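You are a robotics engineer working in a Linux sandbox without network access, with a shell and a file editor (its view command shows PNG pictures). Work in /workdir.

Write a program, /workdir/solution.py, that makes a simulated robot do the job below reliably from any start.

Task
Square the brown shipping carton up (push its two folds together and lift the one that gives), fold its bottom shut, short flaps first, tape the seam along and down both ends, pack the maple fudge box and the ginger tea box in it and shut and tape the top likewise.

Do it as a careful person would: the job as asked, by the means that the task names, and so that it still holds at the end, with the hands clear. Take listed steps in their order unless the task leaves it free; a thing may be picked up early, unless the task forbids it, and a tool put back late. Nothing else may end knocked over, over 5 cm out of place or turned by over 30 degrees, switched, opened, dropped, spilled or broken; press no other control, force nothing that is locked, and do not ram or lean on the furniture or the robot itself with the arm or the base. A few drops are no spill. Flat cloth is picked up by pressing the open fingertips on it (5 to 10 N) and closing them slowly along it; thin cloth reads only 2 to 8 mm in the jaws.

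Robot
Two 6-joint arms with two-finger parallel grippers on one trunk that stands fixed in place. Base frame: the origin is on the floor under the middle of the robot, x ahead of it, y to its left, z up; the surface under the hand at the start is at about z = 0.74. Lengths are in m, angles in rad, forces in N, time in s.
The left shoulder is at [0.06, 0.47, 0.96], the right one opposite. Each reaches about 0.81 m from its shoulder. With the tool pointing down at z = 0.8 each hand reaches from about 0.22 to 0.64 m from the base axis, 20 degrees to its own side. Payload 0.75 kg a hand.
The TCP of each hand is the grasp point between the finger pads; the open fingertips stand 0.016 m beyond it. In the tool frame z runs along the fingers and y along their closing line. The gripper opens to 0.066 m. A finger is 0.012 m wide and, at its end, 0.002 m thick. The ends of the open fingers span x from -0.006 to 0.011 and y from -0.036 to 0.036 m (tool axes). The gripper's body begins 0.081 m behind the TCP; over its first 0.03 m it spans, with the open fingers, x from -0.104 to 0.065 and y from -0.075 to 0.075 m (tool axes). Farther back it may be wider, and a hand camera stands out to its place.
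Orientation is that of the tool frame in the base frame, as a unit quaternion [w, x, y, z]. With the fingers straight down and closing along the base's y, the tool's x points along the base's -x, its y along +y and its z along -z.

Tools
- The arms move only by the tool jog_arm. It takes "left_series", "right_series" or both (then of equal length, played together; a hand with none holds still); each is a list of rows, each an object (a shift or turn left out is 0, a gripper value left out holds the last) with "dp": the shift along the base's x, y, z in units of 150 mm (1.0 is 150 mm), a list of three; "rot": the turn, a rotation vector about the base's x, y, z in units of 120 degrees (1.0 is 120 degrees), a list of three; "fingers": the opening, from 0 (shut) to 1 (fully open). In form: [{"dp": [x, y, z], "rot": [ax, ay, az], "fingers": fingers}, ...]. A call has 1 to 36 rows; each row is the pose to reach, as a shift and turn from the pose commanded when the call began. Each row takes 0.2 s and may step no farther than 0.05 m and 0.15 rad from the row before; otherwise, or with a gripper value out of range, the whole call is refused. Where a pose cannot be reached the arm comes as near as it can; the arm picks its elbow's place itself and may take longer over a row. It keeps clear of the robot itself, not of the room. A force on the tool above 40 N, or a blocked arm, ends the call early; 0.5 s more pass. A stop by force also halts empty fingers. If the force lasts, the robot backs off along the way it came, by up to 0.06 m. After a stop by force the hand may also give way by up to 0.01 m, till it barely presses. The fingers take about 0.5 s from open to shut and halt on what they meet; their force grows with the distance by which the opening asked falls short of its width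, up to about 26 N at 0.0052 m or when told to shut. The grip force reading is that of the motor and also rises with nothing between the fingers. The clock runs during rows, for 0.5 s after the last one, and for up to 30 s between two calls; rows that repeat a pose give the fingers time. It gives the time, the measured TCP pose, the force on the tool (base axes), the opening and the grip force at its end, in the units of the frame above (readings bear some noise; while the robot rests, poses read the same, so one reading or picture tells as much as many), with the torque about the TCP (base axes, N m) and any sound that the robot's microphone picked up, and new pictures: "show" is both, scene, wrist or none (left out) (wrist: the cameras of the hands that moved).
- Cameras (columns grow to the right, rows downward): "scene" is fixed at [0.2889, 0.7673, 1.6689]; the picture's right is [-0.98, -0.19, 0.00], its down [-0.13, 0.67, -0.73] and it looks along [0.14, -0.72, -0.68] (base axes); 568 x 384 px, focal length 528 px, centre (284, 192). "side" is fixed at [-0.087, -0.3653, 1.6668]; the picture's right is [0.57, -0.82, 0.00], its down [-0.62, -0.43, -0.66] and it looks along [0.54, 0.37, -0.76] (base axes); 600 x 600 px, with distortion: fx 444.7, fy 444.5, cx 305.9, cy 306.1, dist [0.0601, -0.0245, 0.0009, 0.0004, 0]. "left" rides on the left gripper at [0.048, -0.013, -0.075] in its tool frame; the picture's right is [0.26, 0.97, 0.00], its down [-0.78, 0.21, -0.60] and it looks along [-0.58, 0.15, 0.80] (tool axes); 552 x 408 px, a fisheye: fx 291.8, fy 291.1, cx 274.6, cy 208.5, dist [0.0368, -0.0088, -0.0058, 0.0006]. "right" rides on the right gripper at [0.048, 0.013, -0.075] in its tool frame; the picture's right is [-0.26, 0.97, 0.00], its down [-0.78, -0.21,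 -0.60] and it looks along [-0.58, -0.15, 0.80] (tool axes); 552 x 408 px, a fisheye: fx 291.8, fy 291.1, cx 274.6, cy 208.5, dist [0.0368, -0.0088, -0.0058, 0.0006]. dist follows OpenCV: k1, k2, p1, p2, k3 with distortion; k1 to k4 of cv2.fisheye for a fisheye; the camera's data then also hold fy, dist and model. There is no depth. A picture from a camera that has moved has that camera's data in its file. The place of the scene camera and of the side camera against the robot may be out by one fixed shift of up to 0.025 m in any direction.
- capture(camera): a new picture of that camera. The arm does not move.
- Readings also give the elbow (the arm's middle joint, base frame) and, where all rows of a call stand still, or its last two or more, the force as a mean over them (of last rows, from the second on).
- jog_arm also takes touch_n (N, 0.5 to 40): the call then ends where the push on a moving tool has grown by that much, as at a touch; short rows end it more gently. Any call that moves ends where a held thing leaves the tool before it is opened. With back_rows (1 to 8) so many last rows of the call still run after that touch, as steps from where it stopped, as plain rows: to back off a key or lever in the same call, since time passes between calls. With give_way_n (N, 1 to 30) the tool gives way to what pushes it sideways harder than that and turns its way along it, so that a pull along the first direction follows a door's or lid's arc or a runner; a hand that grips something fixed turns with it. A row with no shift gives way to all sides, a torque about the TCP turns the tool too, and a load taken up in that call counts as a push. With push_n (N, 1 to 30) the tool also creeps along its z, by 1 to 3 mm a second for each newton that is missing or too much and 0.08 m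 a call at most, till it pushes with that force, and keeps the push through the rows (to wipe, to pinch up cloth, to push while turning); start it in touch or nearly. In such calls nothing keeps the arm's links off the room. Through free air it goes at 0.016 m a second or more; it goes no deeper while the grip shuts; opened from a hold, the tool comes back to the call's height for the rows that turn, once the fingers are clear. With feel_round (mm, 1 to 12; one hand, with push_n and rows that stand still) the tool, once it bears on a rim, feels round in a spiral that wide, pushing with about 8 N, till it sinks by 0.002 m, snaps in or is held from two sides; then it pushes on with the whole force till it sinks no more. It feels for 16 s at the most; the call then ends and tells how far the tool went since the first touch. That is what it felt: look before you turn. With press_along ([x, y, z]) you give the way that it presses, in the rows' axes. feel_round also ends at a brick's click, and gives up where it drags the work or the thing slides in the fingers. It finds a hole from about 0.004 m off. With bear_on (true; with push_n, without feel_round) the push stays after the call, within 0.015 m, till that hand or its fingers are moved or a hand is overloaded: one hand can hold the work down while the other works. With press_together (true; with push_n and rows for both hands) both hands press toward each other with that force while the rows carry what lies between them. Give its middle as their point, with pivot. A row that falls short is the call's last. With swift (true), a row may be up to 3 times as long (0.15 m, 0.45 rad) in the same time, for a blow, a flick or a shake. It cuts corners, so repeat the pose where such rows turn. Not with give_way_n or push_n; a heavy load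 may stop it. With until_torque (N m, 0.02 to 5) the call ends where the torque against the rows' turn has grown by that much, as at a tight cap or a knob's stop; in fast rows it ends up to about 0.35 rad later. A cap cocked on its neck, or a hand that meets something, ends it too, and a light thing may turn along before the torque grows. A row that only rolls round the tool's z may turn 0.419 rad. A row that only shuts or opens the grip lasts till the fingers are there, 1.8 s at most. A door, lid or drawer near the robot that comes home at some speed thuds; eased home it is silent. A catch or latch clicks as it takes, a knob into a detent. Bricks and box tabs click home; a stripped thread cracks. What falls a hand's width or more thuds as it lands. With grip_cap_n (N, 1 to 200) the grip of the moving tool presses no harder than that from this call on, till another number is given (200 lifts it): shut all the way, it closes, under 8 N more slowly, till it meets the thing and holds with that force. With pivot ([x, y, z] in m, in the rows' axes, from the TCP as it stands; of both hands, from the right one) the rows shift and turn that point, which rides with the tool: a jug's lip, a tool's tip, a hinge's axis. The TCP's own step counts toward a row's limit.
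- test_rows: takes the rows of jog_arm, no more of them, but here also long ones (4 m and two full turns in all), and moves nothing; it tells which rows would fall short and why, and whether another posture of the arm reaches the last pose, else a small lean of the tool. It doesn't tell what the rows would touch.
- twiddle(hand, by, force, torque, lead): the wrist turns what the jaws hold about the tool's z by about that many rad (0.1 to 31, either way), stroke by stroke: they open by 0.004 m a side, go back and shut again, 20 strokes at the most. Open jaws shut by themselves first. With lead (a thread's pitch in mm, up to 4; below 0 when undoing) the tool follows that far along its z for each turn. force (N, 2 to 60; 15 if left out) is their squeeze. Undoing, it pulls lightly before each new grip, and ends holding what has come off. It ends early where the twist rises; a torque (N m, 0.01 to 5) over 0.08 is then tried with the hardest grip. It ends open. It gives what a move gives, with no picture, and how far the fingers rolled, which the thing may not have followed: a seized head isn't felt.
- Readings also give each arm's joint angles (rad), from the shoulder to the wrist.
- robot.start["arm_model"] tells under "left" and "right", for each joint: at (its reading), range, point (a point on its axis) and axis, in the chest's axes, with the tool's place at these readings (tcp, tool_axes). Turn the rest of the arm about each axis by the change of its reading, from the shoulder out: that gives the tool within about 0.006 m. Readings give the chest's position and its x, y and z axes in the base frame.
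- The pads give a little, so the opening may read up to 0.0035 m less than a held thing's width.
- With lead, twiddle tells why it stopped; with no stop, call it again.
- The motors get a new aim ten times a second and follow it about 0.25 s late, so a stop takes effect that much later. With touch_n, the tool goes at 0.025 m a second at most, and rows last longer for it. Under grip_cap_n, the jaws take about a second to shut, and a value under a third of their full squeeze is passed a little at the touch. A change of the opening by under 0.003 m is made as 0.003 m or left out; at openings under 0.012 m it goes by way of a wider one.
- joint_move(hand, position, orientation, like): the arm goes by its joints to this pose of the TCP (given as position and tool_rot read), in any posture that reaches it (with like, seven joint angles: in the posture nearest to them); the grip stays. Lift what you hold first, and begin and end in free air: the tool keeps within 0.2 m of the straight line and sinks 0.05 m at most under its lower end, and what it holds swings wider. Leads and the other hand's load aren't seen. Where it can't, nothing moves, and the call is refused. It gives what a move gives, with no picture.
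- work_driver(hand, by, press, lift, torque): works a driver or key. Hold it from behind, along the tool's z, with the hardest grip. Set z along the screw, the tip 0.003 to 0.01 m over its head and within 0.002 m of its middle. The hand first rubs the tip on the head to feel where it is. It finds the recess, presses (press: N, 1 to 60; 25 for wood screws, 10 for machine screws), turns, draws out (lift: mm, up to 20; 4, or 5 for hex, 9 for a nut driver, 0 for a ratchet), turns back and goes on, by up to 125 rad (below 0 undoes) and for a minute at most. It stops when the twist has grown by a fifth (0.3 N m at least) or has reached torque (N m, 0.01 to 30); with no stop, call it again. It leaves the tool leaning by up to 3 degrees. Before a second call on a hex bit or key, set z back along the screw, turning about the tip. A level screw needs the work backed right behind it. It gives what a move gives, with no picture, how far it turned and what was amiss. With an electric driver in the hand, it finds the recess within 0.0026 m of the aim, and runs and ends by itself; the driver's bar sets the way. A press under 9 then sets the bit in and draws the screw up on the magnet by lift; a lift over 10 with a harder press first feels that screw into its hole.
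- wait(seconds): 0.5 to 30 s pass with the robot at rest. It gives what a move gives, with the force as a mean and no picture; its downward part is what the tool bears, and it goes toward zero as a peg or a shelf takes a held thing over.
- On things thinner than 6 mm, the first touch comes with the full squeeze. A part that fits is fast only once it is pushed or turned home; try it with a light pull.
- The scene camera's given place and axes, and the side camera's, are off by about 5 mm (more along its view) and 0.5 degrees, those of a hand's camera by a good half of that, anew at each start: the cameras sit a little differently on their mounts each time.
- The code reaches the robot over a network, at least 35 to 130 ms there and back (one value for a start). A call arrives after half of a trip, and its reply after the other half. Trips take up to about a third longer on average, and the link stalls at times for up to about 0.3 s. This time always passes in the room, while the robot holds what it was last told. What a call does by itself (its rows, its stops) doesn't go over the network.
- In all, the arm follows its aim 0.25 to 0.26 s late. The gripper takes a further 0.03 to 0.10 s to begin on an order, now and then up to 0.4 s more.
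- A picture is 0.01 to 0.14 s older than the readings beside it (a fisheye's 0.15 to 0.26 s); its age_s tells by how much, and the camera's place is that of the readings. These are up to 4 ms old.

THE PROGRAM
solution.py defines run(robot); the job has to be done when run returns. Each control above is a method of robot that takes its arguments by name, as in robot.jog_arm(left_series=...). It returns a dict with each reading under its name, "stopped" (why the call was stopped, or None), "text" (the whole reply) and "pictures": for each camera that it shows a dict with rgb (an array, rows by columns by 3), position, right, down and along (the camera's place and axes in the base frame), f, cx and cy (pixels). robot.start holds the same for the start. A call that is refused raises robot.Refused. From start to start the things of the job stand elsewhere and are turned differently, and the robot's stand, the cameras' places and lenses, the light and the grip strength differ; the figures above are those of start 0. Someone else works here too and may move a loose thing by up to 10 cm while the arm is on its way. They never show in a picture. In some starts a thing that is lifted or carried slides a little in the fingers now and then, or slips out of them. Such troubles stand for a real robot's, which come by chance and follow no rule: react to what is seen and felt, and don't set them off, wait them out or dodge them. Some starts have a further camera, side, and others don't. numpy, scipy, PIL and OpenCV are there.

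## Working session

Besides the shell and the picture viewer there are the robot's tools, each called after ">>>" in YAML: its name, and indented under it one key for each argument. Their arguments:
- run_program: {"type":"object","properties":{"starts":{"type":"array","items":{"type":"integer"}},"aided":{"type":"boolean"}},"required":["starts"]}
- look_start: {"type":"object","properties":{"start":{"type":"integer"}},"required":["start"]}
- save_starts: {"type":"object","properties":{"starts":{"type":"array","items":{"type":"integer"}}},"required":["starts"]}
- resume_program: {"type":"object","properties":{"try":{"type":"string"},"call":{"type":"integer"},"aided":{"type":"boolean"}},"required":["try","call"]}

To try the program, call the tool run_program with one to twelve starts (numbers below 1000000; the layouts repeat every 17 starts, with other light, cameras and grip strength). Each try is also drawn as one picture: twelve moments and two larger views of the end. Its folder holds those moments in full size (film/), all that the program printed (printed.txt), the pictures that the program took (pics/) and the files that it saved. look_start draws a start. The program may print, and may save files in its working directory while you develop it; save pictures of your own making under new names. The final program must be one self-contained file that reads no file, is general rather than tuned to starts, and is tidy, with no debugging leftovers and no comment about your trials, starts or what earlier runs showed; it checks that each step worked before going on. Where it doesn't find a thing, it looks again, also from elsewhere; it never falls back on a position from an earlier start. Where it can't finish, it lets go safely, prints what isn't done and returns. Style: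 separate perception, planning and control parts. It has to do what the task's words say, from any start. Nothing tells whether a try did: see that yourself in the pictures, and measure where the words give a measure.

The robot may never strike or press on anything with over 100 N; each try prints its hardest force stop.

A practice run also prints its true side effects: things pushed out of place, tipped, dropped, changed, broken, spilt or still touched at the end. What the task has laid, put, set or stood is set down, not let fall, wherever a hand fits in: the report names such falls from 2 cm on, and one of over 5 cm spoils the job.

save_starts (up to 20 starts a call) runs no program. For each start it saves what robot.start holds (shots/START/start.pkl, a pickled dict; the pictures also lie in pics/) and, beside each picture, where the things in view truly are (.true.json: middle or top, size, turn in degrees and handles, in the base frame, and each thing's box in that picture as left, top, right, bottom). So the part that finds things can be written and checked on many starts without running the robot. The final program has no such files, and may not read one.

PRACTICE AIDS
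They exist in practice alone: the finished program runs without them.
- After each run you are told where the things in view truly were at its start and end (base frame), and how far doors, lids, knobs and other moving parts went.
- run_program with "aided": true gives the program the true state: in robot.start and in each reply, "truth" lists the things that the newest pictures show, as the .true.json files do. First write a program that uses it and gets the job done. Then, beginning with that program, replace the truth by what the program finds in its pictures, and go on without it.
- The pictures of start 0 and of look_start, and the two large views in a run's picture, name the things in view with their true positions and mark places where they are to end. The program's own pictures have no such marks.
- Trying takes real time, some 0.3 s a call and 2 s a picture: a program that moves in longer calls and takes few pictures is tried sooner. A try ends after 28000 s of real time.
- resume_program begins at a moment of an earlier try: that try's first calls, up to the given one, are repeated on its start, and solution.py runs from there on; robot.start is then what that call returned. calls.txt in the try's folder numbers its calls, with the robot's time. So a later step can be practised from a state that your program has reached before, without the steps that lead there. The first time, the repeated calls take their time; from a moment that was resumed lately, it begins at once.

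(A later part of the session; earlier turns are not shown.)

>>> run_program:
  starts: [3,4,5,7,8,11,14,15,16]
  aided: true

```text
start 3: the program ran to its end; ended at 978 s after 558 calls; force stops 0; side effects: none; picture: runs/069_start3/film.png
truly, at the start (base frame, m): brown shipping carton middle [0.32, -0.175, 0.742], turned -90.0 degrees; maple fudge box middle [0.318, 0.099, 0.78], turned 122.0 degrees; brown shipping carton inside top [0.275, -0.175, 0.818], turned -90.0 degrees; ginger tea box middle [0.418, 0.161, 0.779], turned 122.0 degrees; treat tray middle [0.371, 0.132, 0.745], turned 122.0 degrees; brown shipping carton back top flap middle [0.409, -0.325, 0.751], turned to 0.0 degrees (shut 90.0, open 0.0); brown shipping carton back wall middle [0.32, -0.325, 0.751], turned to 178.0 degrees (shut 90.0, open 0.0); brown shipping carton front top flap middle [0.409, -0.175, 0.742], turned to 0.0 degrees (shut 90.0, open 0.0); brown shipping carton left top flap middle [0.405, -0.14, 0.748], turned to 0.0 degrees (shut 90.0, open 0.0); brown shipping carton left wall middle [0.32, -0.14, 0.748], turned to 2.0 degrees (shut 90.0, open 0.0); brown shipping carton right top flap middle [0.405, -0.36, 0.744], turned to -0.0 degrees (shut 90.0, open 0.0); brown shipping carton back bottom flap middle [0.231, -0.325, 0.751], turned to 0.0 degrees (shut 90.0, open 0.0); brown shipping carton front bottom flap middle [0.231, -0.175, 0.742], turned to 0.0 degrees (shut 90.0, open 0.0); brown shipping carton left bottom flap middle [0.235, -0.14, 0.748], turned to 0.0 degrees (shut 90.0, open 0.0); carton leaflet middle [0.66, -0.25, 0.873], turned -90.0 degrees; red tape gun middle [0.36, -0.57, 0.769], turned 0.0 degrees
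truly, at the end (base frame, m): brown shipping carton middle [0.416, -0.227, 0.792], turned 176.0 degrees; maple fudge box middle [0.416, -0.114, 0.783], turned 176.0 degrees; brown shipping carton inside top [0.422, -0.151, 0.748], turned 176.0 degrees; ginger tea box middle [0.417, -0.182, 0.782], turned 174.0 degrees; red tape gun middle [0.344, -0.566, 0.769], turned 2.0 degrees; treat tray middle [0.371, 0.139, 0.745], turned 122.0 degrees; brown shipping carton back top flap middle [0.419, -0.112, 0.843], turned to 90.3 degrees (shut 90.0, open 0.0); brown shipping carton back wall middle [0.422, -0.073, 0.792], turned to 92.5 degrees (shut 90.0, open 0.0); brown shipping carton right top flap middle [0.346, -0.143, 0.839], turned to 90.0 degrees (shut 90.0, open 0.0); brown shipping carton right wall middle [0.307, -0.142, 0.792], turned to 87.5 degrees (shut 90.0, open 0.0); brown shipping carton left top flap middle [0.492, -0.157, 0.839], turned to 90.0 degrees (shut 90.0, open 0.0); brown shipping carton front top flap middle [0.419, -0.189, 0.843], turned to 90.2 degrees (shut 90.0, open 0.0); brown shipping carton back bottom flap middle [0.419, -0.112, 0.742], turned to 90.0 degrees (shut 90.0, open 0.0)
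truly, parts that move: brown shipping carton back top flap turns from 90 (shut) to 0 (open) degrees: 0 at the start, -2.1 to 90.3 on the way, 90.3 at the end; brown shipping carton back wall turns from 90 (shut) to 0 (open) degrees: 178 at the start, 45 to 178 on the way, 92.5 at the end; brown shipping carton front top flap turns from 90 (shut) to 0 (open) degrees: 0 at the start, -1.1 to 90.3 on the way, 90.2 at the end; brown shipping carton left top flap turns from 90 (shut) to 0 (open) degrees: 0 at the start, 0 to 96.6 on the way, 90 at the end; brown shipping carton left wall turns from 90 (shut) to 0 (open) degrees: 2 at the start, 2 to 135 on the way, 87.5 at the end; brown shipping carton right top flap turns from 90 (shut) to 0 (open) degrees: -0 at the start, -0 to 100.4 on the way, 90 at the end; brown shipping carton back bottom flap turns from 90 (shut) to 0 (open) degrees: 0 at the start, -5.1 to 90.3 on the way, 90 at the end; brown shipping carton front bottom flap turns from 90 (shut) to 0 (open) degrees: 0 at the start, 0 to 90.3 on the way, 90 at the end

start 4: the program ran to its end; ended at 979 s after 546 calls; force stops 0; side effects: none; picture: runs/069_start4/film.png
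truly, at the start (base frame, m): brown shipping carton middle [0.447, -0.125, 0.742], turned -91.0 degrees; maple fudge box middle [0.535, 0.16, 0.78], turned -136.0 degrees; brown shipping carton inside top [0.403, -0.124, 0.818], turned -91.0 degrees; ginger tea box middle [0.454, 0.244, 0.779], turned -136.0 degrees; treat tray middle [0.492, 0.204, 0.745], turned -136.0 degrees; brown shipping carton back bottom flap middle [0.355, -0.273, 0.751], turned to 0.0 degrees (shut 90.0, open 0.0); brown shipping carton front bottom flap middle [0.359, -0.123, 0.742], turned to 0.0 degrees (shut 90.0, open 0.0); brown shipping carton left bottom flap middle [0.363, -0.088, 0.748], turned to 0.0 degrees (shut 90.0, open 0.0); brown shipping carton right bottom flap middle [0.358, -0.308, 0.744], turned to -0.0 degrees (shut 90.0, open 0.0); brown shipping carton back wall middle [0.444, -0.275, 0.751], turned to 178.0 degrees (shut 90.0, open 0.0); brown shipping carton left wall middle [0.448, -0.09, 0.748], turned to 2.0 degrees (shut 90.0, open 0.0); brown shipping carton right wall middle [0.443, -0.311, 0.744], turned to 2.0 degrees (shut 90.0, open 0.0); brown shipping carton left top flap middle [0.533, -0.092, 0.748], turned to 0.0 degrees (shut 90.0, open 0.0); brown shipping carton back top flap middle [0.532, -0.277, 0.751], turned to 0.0 degrees (shut 90.0, open 0.0); brown shipping carton front top flap middle [0.536, -0.128, 0.742], turned to 0.0 degrees (shut 90.0, open 0.0); brown shipping carton right top flap middle [0.528, -0.312, 0.744], turned to -0.0 degrees (shut 90.0, open 0.0)
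truly, at the end (base frame, m): brown shipping carton middle [0.432, -0.153, 0.792], turned 175.0 degrees; maple fudge box middle [0.44, -0.044, 0.783], turned 176.0 degrees; brown shipping carton inside top [0.439, -0.076, 0.748], turned 175.0 degrees; red tape gun middle [0.448, -0.546, 0.769], turned -10.0 degrees; treat tray middle [0.502, 0.224, 0.745], turned -134.0 degrees; brown shipping carton back top flap middle [0.442, -0.038, 0.843], turned to 90.3 degrees (shut 90.0, open 0.0); brown shipping carton back wall middle [0.445, 0.0, 0.792], turned to 90.2 degrees (shut 90.0, open 0.0); brown shipping carton right top flap middle [0.365, -0.07, 0.839], turned to 90.0 degrees (shut 90.0, open 0.0); brown shipping carton left top flap middle [0.512, -0.083, 0.839], turned to 90.0 degrees (shut 90.0, open 0.0); brown shipping carton front top flap middle [0.435, -0.115, 0.843], turned to 90.2 degrees (shut 90.0, open 0.0); brown shipping carton right wall middle [0.327, -0.066, 0.792], turned to 89.8 degrees (shut 90.0, open 0.0); brown shipping carton back bottom flap middle [0.442, -0.038, 0.742], turned to 90.0 degrees (shut 90.0, open 0.0); brown shipping carton left wall middle [0.55, -0.086, 0.792], turned to 89.8 degrees (shut 90.0, open 0.0); brown shipping carton right bottom flap middle [0.365, -0.07, 0.745], turned to 89.7 degrees (shut 90.0, open 0.0)
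truly, parts that move: brown shipping carton back bottom flap turns from 90 (shut) to 0 (open) degrees: 0 at the start, -5 to 90.3 on the way, 90 at the end; brown shipping carton front bottom flap turns from 90 (shut) to 0 (open) degrees: 0 at the start, 0 to 90.3 on the way, 90 at the end; brown shipping carton left bottom flap turns from 90 (shut) to 0 (open) degrees: 0 at the start, 0 to 101.4 on the way, 89.7 at the end; brown shipping carton right bottom flap turns from 90 (shut) to 0 (open) degrees: -0 at the start, -0 to 97.7 on the way, 89.7 at the end; brown shipping carton back wall turns from 90 (shut) to 0 (open) degrees: 178 at the start, 45 to 178 on the way, 90.2 at the end; brown shipping carton left wall turns from 90 (shut) to 0 (open) degrees: 2 at the start, 2 to 135 on the way, 89.8 at the end; brown shipping carton right wall turns from 90 (shut) to 0 (open) degrees: 2 at the start, 2 to 135 on the way, 89.8 at the end; brown shipping carton left top flap turns from 90 (shut) to 0 (open) degrees: 0 at the start, 0 to 93.6 on the way, 90 at the end

start 5: the program ran to its end; ended at 1144 s after 626 calls; force stops 1, the hardest at 40 N; side effects: none; picture: runs/069_start5/film.png
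truly, at the start (base frame, m): brown shipping carton middle [0.472, -0.147, 0.742], turned -69.0 degrees; maple fudge box middle [0.526, 0.177, 0.78], turned 64.0 degrees; brown shipping carton inside top [0.431, -0.164, 0.818], turned -69.0 degrees; ginger tea box middle [0.631, 0.126, 0.779], turned 64.0 degrees; brown shipping carton front bottom flap middle [0.39, -0.18, 0.742], turned to 0.0 degrees (shut 90.0, open 0.0); brown shipping carton back bottom flap middle [0.444, -0.319, 0.751], turned to 0.0 degrees (shut 90.0, open 0.0); brown shipping carton left bottom flap middle [0.38, -0.145, 0.748], turned to 0.0 degrees (shut 90.0, open 0.0); brown shipping carton right bottom flap middle [0.461, -0.351, 0.744], turned to -0.0 degrees (shut 90.0, open 0.0); brown shipping carton back wall middle [0.527, -0.287, 0.751], turned to 178.0 degrees (shut 90.0, open 0.0); brown shipping carton left wall middle [0.46, -0.115, 0.748], turned to 2.0 degrees (shut 90.0, open 0.0); brown shipping carton right wall middle [0.54, -0.32, 0.744], turned to 2.0 degrees (shut 90.0, open 0.0); brown shipping carton front top flap middle [0.555, -0.115, 0.742], turned to 0.0 degrees (shut 90.0, open 0.0); brown shipping carton left top flap middle [0.539, -0.084, 0.748], turned to 0.0 degrees (shut 90.0, open 0.0); brown shipping carton back top flap middle [0.61, -0.255, 0.751], turned to 0.0 degrees (shut 90.0, open 0.0); brown shipping carton right top flap middle [0.619, -0.289, 0.744], turned to -0.0 degrees (shut 90.0, open 0.0); red tape gun middle [0.509, -0.546, 0.769], turned -24.0 degrees
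truly, at the end (base frame, m): brown shipping carton middle [0.421, -0.199, 0.792], turned 173.0 degrees; maple fudge box middle [0.433, -0.085, 0.783], turned 176.0 degrees; brown shipping carton inside top [0.43, -0.123, 0.748], turned 173.0 degrees; ginger tea box middle [0.43, -0.151, 0.782], turned 172.0 degrees; red tape gun middle [0.503, -0.541, 0.769], turned -24.0 degrees; treat tray middle [0.59, 0.163, 0.745], turned 65.0 degrees; brown shipping carton back top flap middle [0.435, -0.084, 0.843], turned to 90.3 degrees (shut 90.0, open 0.0); brown shipping carton back wall middle [0.44, -0.046, 0.792], turned to 90.1 degrees (shut 90.0, open 0.0); brown shipping carton left top flap middle [0.504, -0.131, 0.839], turned to 90.0 degrees (shut 90.0, open 0.0); brown shipping carton right top flap middle [0.357, -0.114, 0.839], turned to 90.0 degrees (shut 90.0, open 0.0); brown shipping carton back bottom flap middle [0.435, -0.084, 0.742], turned to 90.0 degrees (shut 90.0, open 0.0); brown shipping carton front top flap middle [0.426, -0.161, 0.843], turned to 90.2 degrees (shut 90.0, open 0.0); brown shipping carton left wall middle [0.542, -0.136, 0.792], turned to 89.9 degrees (shut 90.0, open 0.0); brown shipping carton right wall middle [0.319, -0.109, 0.792], turned to 89.9 degrees (shut 90.0, open 0.0)
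truly, parts that move: brown shipping carton front bottom flap turns from 90 (shut) to 0 (open) degrees: 0 at the start, 0 to 90.3 on the way, 90 at the end; brown shipping carton back bottom flap turns from 90 (shut) to 0 (open) degrees: 0 at the start, -5.2 to 90.3 on the way, 90 at the end; brown shipping carton left bottom flap turns from 90 (shut) to 0 (open) degrees: 0 at the start, 0 to 103.3 on the way, 89.7 at the end; brown shipping carton right bottom flap turns from 90 (shut) to 0 (open) degrees: -0 at the start, -0 to 101.6 on the way, 89.7 at the end; brown shipping carton back wall turns from 90 (shut) to 0 (open) degrees: 178 at the start, 45 to 178 on the way, 90.1 at the end; brown shipping carton left wall turns from 90 (shut) to 0 (open) degrees: 2 at the start, 2 to 135 on the way, 89.9 at the end; brown shipping carton right wall turns from 90 (shut) to 0 (open) degrees: 2 at the start, 2 to 135 on the way, 89.9 at the end; brown shipping carton front top flap turns from 90 (shut) to 0 (open) degrees: 0 at the start, -0.6 to 90.3 on the way, 90.2 at the end

start 7: the program ran to its end; ended at 1012 s after 560 calls; force stops 0; side effects: none; picture: runs/069_start7/film.png
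truly, at the start (base frame, m): maple fudge box middle [0.53, 0.206, 0.78], turned -15.0 degrees; brown shipping carton inside top [0.383, -0.198, 0.818], turned -78.0 degrees; ginger tea box middle [0.5, 0.092, 0.779], turned -15.0 degrees; brown shipping carton left bottom flap middle [0.336, -0.171, 0.748], turned to 0.0 degrees (shut 90.0, open 0.0); brown shipping carton front bottom flap middle [0.34, -0.207, 0.742], turned to 0.0 degrees (shut 90.0, open 0.0); brown shipping carton left wall middle [0.42, -0.154, 0.748], turned to 2.0 degrees (shut 90.0, open 0.0); brown shipping carton back bottom flap middle [0.37, -0.353, 0.751], turned to 0.0 degrees (shut 90.0, open 0.0); brown shipping carton left top flap middle [0.503, -0.137, 0.748], turned to 0.0 degrees (shut 90.0, open 0.0); brown shipping carton front top flap middle [0.514, -0.171, 0.742], turned to 0.0 degrees (shut 90.0, open 0.0); brown shipping carton back wall middle [0.457, -0.335, 0.751], turned to 178.0 degrees (shut 90.0, open 0.0); brown shipping carton back top flap middle [0.544, -0.317, 0.751], turned to 0.0 degrees (shut 90.0, open 0.0)
truly, at the end (base frame, m): brown shipping carton middle [0.428, -0.205, 0.792], turned 175.0 degrees; maple fudge box middle [0.432, -0.088, 0.783], turned -4.0 degrees; brown shipping carton inside top [0.435, -0.129, 0.748], turned 175.0 degrees; ginger tea box middle [0.43, -0.152, 0.782], turned -6.0 degrees; red tape gun middle [0.473, -0.6, 0.769], turned -4.0 degrees; treat tray middle [0.52, 0.16, 0.745], turned -13.0 degrees; brown shipping carton back top flap middle [0.432, -0.09, 0.843], turned to 90.3 degrees (shut 90.0, open 0.0); brown shipping carton back wall middle [0.436, -0.052, 0.792], turned to 92.4 degrees (shut 90.0,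 open 0.0); brown shipping carton right top flap middle [0.359, -0.12, 0.839], turned to 90.0 degrees (shut 90.0, open 0.0); brown shipping carton left top flap middle [0.505, -0.137, 0.839], turned to 90.0 degrees (shut 90.0, open 0.0); brown shipping carton front top flap middle [0.432, -0.167, 0.843], turned to 90.2 degrees (shut 90.0, open 0.0); brown shipping carton back bottom flap middle [0.432, -0.09, 0.742], turned to 90.0 degrees (shut 90.0, open 0.0); brown shipping carton right wall middle [0.321, -0.118, 0.792], turned to 87.6 degrees (shut 90.0, open 0.0); brown shipping carton left wall middle [0.543, -0.139, 0.792], turned to 87.6 degrees (shut 90.0, open 0.0)
truly, parts that move: brown shipping carton left bottom flap turns from 90 (shut) to 0 (open) degrees: 0 at the start, 0 to 103.9 on the way, 89.7 at the end; brown shipping carton front bottom flap turns from 90 (shut) to 0 (open) degrees: 0 at the start, -0.1 to 90.3 on the way, 90 at the end; brown shipping carton left wall turns from 90 (shut) to 0 (open) degrees: 2 at the start, 2 to 135 on the way, 87.6 at the end; brown shipping carton back bottom flap turns from 90 (shut) to 0 (open) degrees: 0 at the start, -4 to 90.3 on the way, 90 at the end; brown shipping carton left top flap turns from 90 (shut) to 0 (open) degrees: 0 at the start, 0 to 93.5 on the way, 90 at the end; brown shipping carton front top flap turns from 90 (shut) to 0 (open) degrees: 0 at the start, -1.1 to 90.3 on the way, 90.2 at the end; brown shipping carton back wall turns from 90 (shut) to 0 (open) degrees: 178 at the start, 45 to 178 on the way, 92.4 at the end; brown shipping carton back top flap turns from 90 (shut) to 0 (open) degrees: 0 at the start, -1.4 to 90.3 on the way, 90.3 at the end

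start 8: the program ran to its end; ended at 1003 s after 575 calls; force stops 5, the hardest at 54 N; side effects: parcel tray was pushed out of place; picture: runs/069_start8/film.png
truly, at the start (base frame, m): maple fudge box middle [0.636, 0.154, 0.78], turned -109.0 degrees; brown shipping carton inside top [0.369, -0.153, 0.818], turned -66.0 degrees; ginger tea box middle [0.525, 0.192, 0.779], turned -109.0 degrees; brown shipping carton left bottom flap middle [0.317, -0.137, 0.748], turned to 0.0 degrees (shut 90.0, open 0.0); brown shipping carton front bottom flap middle [0.328, -0.171, 0.742], turned to 0.0 degrees (shut 90.0, open 0.0); brown shipping carton left wall middle [0.395, -0.102, 0.748], turned to 2.0 degrees (shut 90.0, open 0.0); brown shipping carton back bottom flap middle [0.391, -0.307, 0.751], turned to 0.0 degrees (shut 90.0, open 0.0); brown shipping carton back wall middle [0.471, -0.27, 0.751], turned to 178.0 degrees (shut 90.0, open 0.0); brown shipping carton right bottom flap middle [0.409, -0.338, 0.744], turned to -0.0 degrees (shut 90.0, open 0.0); brown shipping carton left top flap middle [0.472, -0.067, 0.748], turned to 0.0 degrees (shut 90.0, open 0.0); brown shipping carton front top flap middle [0.49, -0.097, 0.742], turned to 0.0 degrees (shut 90.0, open 0.0); brown shipping carton right wall middle [0.486, -0.303, 0.744], turned to 2.0 degrees (shut 90.0, open 0.0); brown shipping carton back top flap middle [0.552, -0.234, 0.751], turned to 0.0 degrees (shut 90.0, open 0.0); brown shipping carton right top flap middle [0.563, -0.267, 0.744], turned to -0.0 degrees (shut 90.0, open 0.0)
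truly, at the end (base frame, m): brown shipping carton middle [0.431, -0.153, 0.792], turned 174.0 degrees; maple fudge box middle [0.439, -0.039, 0.783], turned -3.0 degrees; brown shipping carton inside top [0.438, -0.076, 0.748], turned 174.0 degrees; ginger tea box middle [0.432, -0.103, 0.782], turned -7.0 degrees; treat tray middle [0.466, 0.355, 0.745], turned -110.0 degrees; brown shipping carton front top flap middle [0.434, -0.115, 0.843], turned to 90.2 degrees (shut 90.0, open 0.0); brown shipping carton right top flap middle [0.362, -0.067, 0.839], turned to 90.0 degrees (shut 90.0, open 0.0); brown shipping carton left top flap middle [0.508, -0.085, 0.839], turned to 90.0 degrees (shut 90.0, open 0.0); brown shipping carton back top flap middle [0.436, -0.037, 0.843], turned to 90.3 degrees (shut 90.0, open 0.0); red tape gun middle [0.423, -0.522, 0.769], turned -1.0 degrees; brown shipping carton right wall middle [0.324, -0.065, 0.792], turned to 87.5 degrees (shut 90.0, open 0.0)
truly, parts that move: brown shipping carton left bottom flap turns from 90 (shut) to 0 (open) degrees: 0 at the start, 0 to 102.6 on the way, 89.7 at the end; brown shipping carton front bottom flap turns from 90 (shut) to 0 (open) degrees: 0 at the start, 0 to 90.3 on the way, 90 at the end; brown shipping carton left wall turns from 90 (shut) to 0 (open) degrees: 2 at the start, 2 to 135 on the way, 87.5 at the end; brown shipping carton back bottom flap turns from 90 (shut) to 0 (open) degrees: 0 at the start, -4.4 to 90.3 on the way, 90 at the end; brown shipping carton back wall turns from 90 (shut) to 0 (open) degrees: 178 at the start, 45 to 178 on the way, 92.5 at the end; brown shipping carton right bottom flap turns from 90 (shut) to 0 (open) degrees: -0 at the start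, -0 to 101.3 on the way, 89.7 at the end; brown shipping carton left top flap turns from 90 (shut) to 0 (open) degrees: 0 at the start, 0 to 93.3 on the way, 90 at the end; brown shipping carton front top flap turns from 90 (shut) to 0 (open) degrees: 0 at the start, -0.1 to 90.3 on the way, 90.2 at the end

start 11: the program ran to its end; ended at 998 s after 539 calls; force stops 0; side effects: none; picture: runs/069_start11/film.png
truly, at the start (base frame, m): brown shipping carton middle [0.426, -0.159, 0.742], turned -79.0 degrees; maple fudge box middle [0.488, 0.198, 0.78], turned 36.0 degrees; brown shipping carton inside top [0.383, -0.168, 0.818], turned -79.0 degrees; ginger tea box middle [0.558, 0.104, 0.779], turned 36.0 degrees; treat tray middle [0.525, 0.148, 0.745], turned 36.0 degrees; brown shipping carton left bottom flap middle [0.336, -0.141, 0.748], turned to 0.0 degrees (shut 90.0, open 0.0); brown shipping carton front bottom flap middle [0.339, -0.176, 0.742], turned to 0.0 degrees (shut 90.0, open 0.0); brown shipping carton left wall middle [0.42, -0.125, 0.748], turned to 2.0 degrees (shut 90.0, open 0.0); brown shipping carton back bottom flap middle [0.367, -0.323, 0.751], turned to 0.0 degrees (shut 90.0, open 0.0); brown shipping carton left top flap middle [0.503, -0.109, 0.748], turned to 0.0 degrees (shut 90.0, open 0.0); brown shipping carton back wall middle [0.454, -0.307, 0.751], turned to 178.0 degrees (shut 90.0, open 0.0); brown shipping carton front top flap middle [0.514, -0.143, 0.742], turned to 0.0 degrees (shut 90.0, open 0.0); brown shipping carton right bottom flap middle [0.378, -0.357, 0.744], turned to -0.0 degrees (shut 90.0, open 0.0); brown shipping carton right wall middle [0.461, -0.341, 0.744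], turned to 2.0 degrees (shut 90.0, open 0.0); brown shipping carton back top flap middle [0.542, -0.29, 0.751], turned to 0.0 degrees (shut 90.0, open 0.0); brown shipping carton right top flap middle [0.544, -0.325, 0.744], turned to -0.0 degrees (shut 90.0, open 0.0)
truly, at the end (base frame, m): brown shipping carton middle [0.429, -0.216, 0.792], turned 175.0 degrees; maple fudge box middle [0.434, -0.104, 0.783], turned -3.0 degrees; brown shipping carton inside top [0.435, -0.14, 0.748], turned 175.0 degrees; ginger tea box middle [0.431, -0.169, 0.782], turned -5.0 degrees; red tape gun middle [0.433, -0.574, 0.769], turned 11.0 degrees; treat tray middle [0.536, 0.17, 0.745], turned 38.0 degrees; brown shipping carton back top flap middle [0.432, -0.101, 0.843], turned to 90.3 degrees (shut 90.0, open 0.0); brown shipping carton back wall middle [0.435, -0.063, 0.792], turned to 92.5 degrees (shut 90.0, open 0.0); brown shipping carton right top flap middle [0.358, -0.132, 0.839], turned to 90.0 degrees (shut 90.0, open 0.0); brown shipping carton left top flap middle [0.505, -0.147, 0.839], turned to 90.0 degrees (shut 90.0, open 0.0); brown shipping carton back bottom flap middle [0.432, -0.101, 0.742], turned to 90.0 degrees (shut 90.0, open 0.0); brown shipping carton front top flap middle [0.432, -0.178, 0.843], turned to 90.2 degrees (shut 90.0, open 0.0); brown shipping carton right wall middle [0.32, -0.13, 0.792], turned to 87.5 degrees (shut 90.0, open 0.0); brown shipping carton left wall middle [0.543, -0.148, 0.792], turned to 87.5 degrees (shut 90.0, open 0.0)
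truly, parts that move: brown shipping carton left bottom flap turns from 90 (shut) to 0 (open) degrees: 0 at the start, 0 to 103.9 on the way, 89.7 at the end; brown shipping carton front bottom flap turns from 90 (shut) to 0 (open) degrees: 0 at the start, 0 to 90.3 on the way, 90 at the end; brown shipping carton left wall turns from 90 (shut) to 0 (open) degrees: 2 at the start, 2 to 135 on the way, 87.5 at the end; brown shipping carton back bottom flap turns from 90 (shut) to 0 (open) degrees: 0 at the start, -4.7 to 90.3 on the way, 90 at the end; brown shipping carton left top flap turns from 90 (shut) to 0 (open) degrees: 0 at the start, 0 to 92.9 on the way, 90 at the end; brown shipping carton back wall turns from 90 (shut) to 0 (open) degrees: 178 at the start, 45 to 178 on the way, 92.5 at the end; brown shipping carton front top flap turns from 90 (shut) to 0 (open) degrees: 0 at the start, -0.1 to 90.3 on the way, 90.2 at the end; brown shipping carton right bottom flap turns from 90 (shut) to 0 (open) degrees: -0 at the start, -0 to 102.8 on the way, 89.7 at the end

start 14: the program ran to its end; ended at 985 s after 530 calls; force stops 0; side effects: none; picture: runs/069_start14/film.png
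truly, at the start (base frame, m): brown shipping carton middle [0.47, -0.025, 0.742], turned -90.0 degrees; maple fudge box middle [0.441, 0.257, 0.78], turned 108.0 degrees; brown shipping carton inside top [0.425, -0.025, 0.818], turned -90.0 degrees; ginger tea box middle [0.552, 0.293, 0.779], turned 108.0 degrees; brown shipping carton back bottom flap middle [0.381, -0.175, 0.751], turned to 0.0 degrees (shut 90.0, open 0.0); brown shipping carton front bottom flap middle [0.381, -0.025, 0.742], turned to 0.0 degrees (shut 90.0, open 0.0); brown shipping carton left bottom flap middle [0.385, 0.01, 0.748], turned to 0.0 degrees (shut 90.0, open 0.0); brown shipping carton back wall middle [0.47, -0.175, 0.751], turned to 178.0 degrees (shut 90.0, open 0.0); brown shipping carton left wall middle [0.47, 0.01, 0.748], turned to 2.0 degrees (shut 90.0, open 0.0); brown shipping carton back top flap middle [0.559, -0.175, 0.751], turned to 0.0 degrees (shut 90.0, open 0.0); brown shipping carton front top flap middle [0.559, -0.025, 0.742], turned to 0.0 degrees (shut 90.0, open 0.0); brown shipping carton left top flap middle [0.555, 0.01, 0.748], turned to 0.0 degrees (shut 90.0, open 0.0); treat tray middle [0.5, 0.276, 0.745], turned 108.0 degrees; red tape gun middle [0.51, -0.419, 0.769], turned 0.0 degrees
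truly, at the end (base frame, m): brown shipping carton middle [0.427, -0.147, 0.792], turned 175.0 degrees; maple fudge box middle [0.433, -0.039, 0.783], turned 175.0 degrees; brown shipping carton inside top [0.434, -0.071, 0.748], turned 175.0 degrees; ginger tea box middle [0.428, -0.104, 0.782], turned 174.0 degrees; red tape gun middle [0.499, -0.391, 0.769], turned -34.0 degrees; treat tray middle [0.507, 0.293, 0.745], turned 109.0 degrees; brown shipping carton front top flap middle [0.431, -0.109, 0.843], turned to 90.2 degrees (shut 90.0, open 0.0); brown shipping carton left top flap middle [0.504, -0.078, 0.839], turned to 90.0 degrees (shut 90.0, open 0.0); brown shipping carton back top flap middle [0.432, -0.032, 0.843], turned to 90.3 degrees (shut 90.0, open 0.0); brown shipping carton back wall middle [0.435, 0.006, 0.792], turned to 92.3 degrees (shut 90.0, open 0.0); brown shipping carton right top flap middle [0.358, -0.063, 0.839], turned to 90.0 degrees (shut 90.0, open 0.0); brown shipping carton left wall middle [0.542, -0.08, 0.792], turned to 87.7 degrees (shut 90.0, open 0.0); brown shipping carton front bottom flap middle [0.431, -0.109, 0.742], turned to 90.0 degrees (shut 90.0, open 0.0); brown shipping carton right wall middle [0.32, -0.061, 0.792], turned to 87.7 degrees (shut 90.0, open 0.0); brown shipping carton left bottom flap middle [0.504, -0.078, 0.745], turned to 89.7 degrees (shut 90.0, open 0.0)
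truly, parts that move: brown shipping carton back bottom flap turns from 90 (shut) to 0 (open) degrees: 0 at the start, -5.5 to 90.3 on the way, 90 at the end; brown shipping carton front bottom flap turns from 90 (shut) to 0 (open) degrees: 0 at the start, -0.2 to 90.3 on the way, 90 at the end; brown shipping carton left bottom flap turns from 90 (shut) to 0 (open) degrees: 0 at the start, 0 to 101.4 on the way, 89.7 at the end; brown shipping carton back wall turns from 90 (shut) to 0 (open) degrees: 178 at the start, 45 to 178 on the way, 92.3 at the end; brown shipping carton left wall turns from 90 (shut) to 0 (open) degrees: 2 at the start, 2 to 135 on the way, 87.7 at the end; brown shipping carton back top flap turns from 90 (shut) to 0 (open) degrees: 0 at the start, -8.1 to 90.3 on the way, 90.3 at the end; brown shipping carton front top flap turns from 90 (shut) to 0 (open) degrees: 0 at the start, -1.4 to 90.3 on the way, 90.2 at the end; brown shipping carton left top flap turns from 90 (shut) to 0 (open) degrees: 0 at the start, 0 to 93.7 on the way, 90 at the end

start 15: the program ran to its end; ended at 1054 s after 573 calls; force stops 0; side effects: none; picture: runs/069_start15/film.png
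truly, at the start (base frame, m): brown shipping carton middle [0.356, -0.097, 0.742], turned -87.0 degrees; maple fudge box middle [0.416, 0.182, 0.78], turned 87.0 degrees; brown shipping carton inside top [0.311, -0.099, 0.818], turned -87.0 degrees; ginger tea box middle [0.533, 0.176, 0.779], turned 87.0 degrees; brown shipping carton left bottom flap middle [0.269, -0.066, 0.748], turned to 0.0 degrees (shut 90.0, open 0.0); brown shipping carton front bottom flap middle [0.267, -0.101, 0.742], turned to 0.0 degrees (shut 90.0, open 0.0); brown shipping carton left wall middle [0.354, -0.061, 0.748], turned to 2.0 degrees (shut 90.0, open 0.0); brown shipping carton back bottom flap middle [0.274, -0.251, 0.751], turned to 0.0 degrees (shut 90.0, open 0.0); brown shipping carton left top flap middle [0.439, -0.057, 0.748], turned to 0.0 degrees (shut 90.0, open 0.0); brown shipping carton back wall middle [0.363, -0.246, 0.751], turned to 178.0 degrees (shut 90.0, open 0.0); brown shipping carton front top flap middle [0.444, -0.092, 0.742], turned to 0.0 degrees (shut 90.0, open 0.0); brown shipping carton right bottom flap middle [0.28, -0.285, 0.744], turned to -0.0 degrees (shut 90.0, open 0.0); brown shipping carton right wall middle [0.364, -0.282, 0.744], turned to 2.0 degrees (shut 90.0, open 0.0); treat tray middle [0.478, 0.179, 0.745], turned 87.0 degrees; brown shipping carton back top flap middle [0.452, -0.242, 0.751], turned to 0.0 degrees (shut 90.0, open 0.0); brown shipping carton right top flap middle [0.449, -0.277, 0.744], turned to -0.0 degrees (shut 90.0, open 0.0)
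truly, at the end (base frame, m): brown shipping carton middle [0.432, -0.15, 0.792], turned 175.0 degrees; maple fudge box middle [0.438, -0.041, 0.783], turned 176.0 degrees; brown shipping carton inside top [0.438, -0.073, 0.748], turned 175.0 degrees; ginger tea box middle [0.434, -0.106, 0.782], turned 175.0 degrees; red tape gun middle [0.421, -0.551, 0.769], turned 3.0 degrees; treat tray middle [0.489, 0.192, 0.745], turned 90.0 degrees; brown shipping carton back top flap middle [0.437, -0.034, 0.843], turned to 90.3 degrees (shut 90.0, open 0.0); brown shipping carton back wall middle [0.44, 0.004, 0.792], turned to 91.9 degrees (shut 90.0, open 0.0); brown shipping carton right top flap middle [0.362, -0.066, 0.839], turned to 90.0 degrees (shut 90.0, open 0.0); brown shipping carton left top flap middle [0.509, -0.08, 0.839], turned to 90.0 degrees (shut 90.0, open 0.0); brown shipping carton front top flap middle [0.435, -0.112, 0.843], turned to 90.2 degrees (shut 90.0, open 0.0); brown shipping carton right wall middle [0.324, -0.064, 0.792], turned to 88.1 degrees (shut 90.0, open 0.0); brown shipping carton back bottom flap middle [0.437, -0.034, 0.742], turned to 90.0 degrees (shut 90.0, open 0.0); brown shipping carton left wall middle [0.547, -0.082, 0.792], turned to 88.1 degrees (shut 90.0, open 0.0); brown shipping carton right bottom flap middle [0.362, -0.066, 0.745], turned to 89.7 degrees (shut 90.0, open 0.0); brown shipping carton left bottom flap middle [0.509, -0.08, 0.745], turned to 89.7 degrees (shut 90.0, open 0.0)
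truly, parts that move: brown shipping carton left bottom flap turns from 90 (shut) to 0 (open) degrees: 0 at the start, 0 to 100.6 on the way, 89.7 at the end; brown shipping carton front bottom flap turns from 90 (shut) to 0 (open) degrees: 0 at the start, 0 to 90.3 on the way, 90 at the end; brown shipping carton left wall turns from 90 (shut) to 0 (open) degrees: 2 at the start, 2 to 135 on the way, 88.1 at the end; brown shipping carton back bottom flap turns from 90 (shut) to 0 (open) degrees: 0 at the start, -3.5 to 90.3 on the way, 90 at the end; brown shipping carton left top flap turns from 90 (shut) to 0 (open) degrees: 0 at the start, 0 to 90 on the way, 90 at the end; brown shipping carton back wall turns from 90 (shut) to 0 (open) degrees: 178 at the start, 45 to 178 on the way, 91.9 at the end; brown shipping carton front top flap turns from 90 (shut) to 0 (open) degrees: 0 at the start, -0.4 to 90.3 on the way, 90.2 at the end; brown shipping carton right bottom flap turns from 90 (shut) to 0 (open) degrees: -0 at the start, -0 to 99.1 on the way, 89.7 at the end

start 16: the program ran to its end; ended at 916 s after 512 calls; force stops 0; side effects: none; picture: runs/069_start16/film.png
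truly, at the start (base frame, m): brown shipping carton middle [0.444, -0.032, 0.742], turned -85.0 degrees; maple fudge box middle [0.521, 0.216, 0.78], turned 174.0 degrees; brown shipping carton inside top [0.399, -0.036, 0.818], turned -85.0 degrees; ginger tea box middle [0.533, 0.332, 0.779], turned 174.0 degrees; brown shipping carton left bottom flap middle [0.356, -0.005, 0.748], turned to 0.0 degrees (shut 90.0, open 0.0); brown shipping carton front bottom flap middle [0.355, -0.04, 0.742], turned to 0.0 degrees (shut 90.0, open 0.0); brown shipping carton back bottom flap middle [0.368, -0.19, 0.751], turned to 0.0 degrees (shut 90.0, open 0.0); brown shipping carton left wall middle [0.441, 0.003, 0.748], turned to 2.0 degrees (shut 90.0, open 0.0); brown shipping carton back wall middle [0.457, -0.182, 0.751], turned to 178.0 degrees (shut 90.0, open 0.0); brown shipping carton left top flap middle [0.525, 0.01, 0.748], turned to 0.0 degrees (shut 90.0, open 0.0); brown shipping carton front top flap middle [0.532, -0.025, 0.742], turned to 0.0 degrees (shut 90.0, open 0.0); brown shipping carton back top flap middle [0.545, -0.174, 0.751], turned to 0.0 degrees (shut 90.0, open 0.0)
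truly, at the end (base frame, m): brown shipping carton middle [0.433, -0.153, 0.792], turned 174.0 degrees; maple fudge box middle [0.438, -0.042, 0.783], turned 175.0 degrees; brown shipping carton inside top [0.441, -0.077, 0.748], turned 174.0 degrees; ginger tea box middle [0.435, -0.107, 0.782], turned 176.0 degrees; red tape gun middle [0.437, -0.443, 0.769], turned -3.0 degrees; treat tray middle [0.529, 0.292, 0.745], turned 176.0 degrees; brown shipping carton back wall middle [0.444, 0.0, 0.792], turned to 91.9 degrees (shut 90.0, open 0.0); brown shipping carton back top flap middle [0.44, -0.038, 0.843], turned to 90.3 degrees (shut 90.0, open 0.0); brown shipping carton front top flap middle [0.437, -0.115, 0.843], turned to 90.2 degrees (shut 90.0, open 0.0); brown shipping carton right top flap middle [0.365, -0.068, 0.839], turned to 90.0 degrees (shut 90.0, open 0.0); brown shipping carton left top flap middle [0.512, -0.085, 0.839], turned to 90.0 degrees (shut 90.0, open 0.0)
truly, parts that move: brown shipping carton left bottom flap turns from 90 (shut) to 0 (open) degrees: 0 at the start, 0 to 100.8 on the way, 89.7 at the end; brown shipping carton front bottom flap turns from 90 (shut) to 0 (open) degrees: 0 at the start, -0.3 to 90.3 on the way, 90 at the end; brown shipping carton back bottom flap turns from 90 (shut) to 0 (open) degrees: 0 at the start, -5.6 to 90.3 on the way, 90 at the end; brown shipping carton left wall turns from 90 (shut) to 0 (open) degrees: 2 at the start, 2 to 135 on the way, 88.1 at the end; brown shipping carton back wall turns from 90 (shut) to 0 (open) degrees: 178 at the start, 45 to 178 on the way, 91.9 at the end; brown shipping carton left top flap turns from 90 (shut) to 0 (open) degrees: 0 at the start,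 0 to 91.4 on the way, 90 at the end; brown shipping carton front top flap turns from 90 (shut) to 0 (open) degrees: 0 at the start, -1.3 to 90.3 on the way, 90.2 at the end; brown shipping carton back top flap turns from 90 (shut) to 0 (open) degrees: 0 at the start, -1.3 to 90.3 on the way, 90.3 at the end
```

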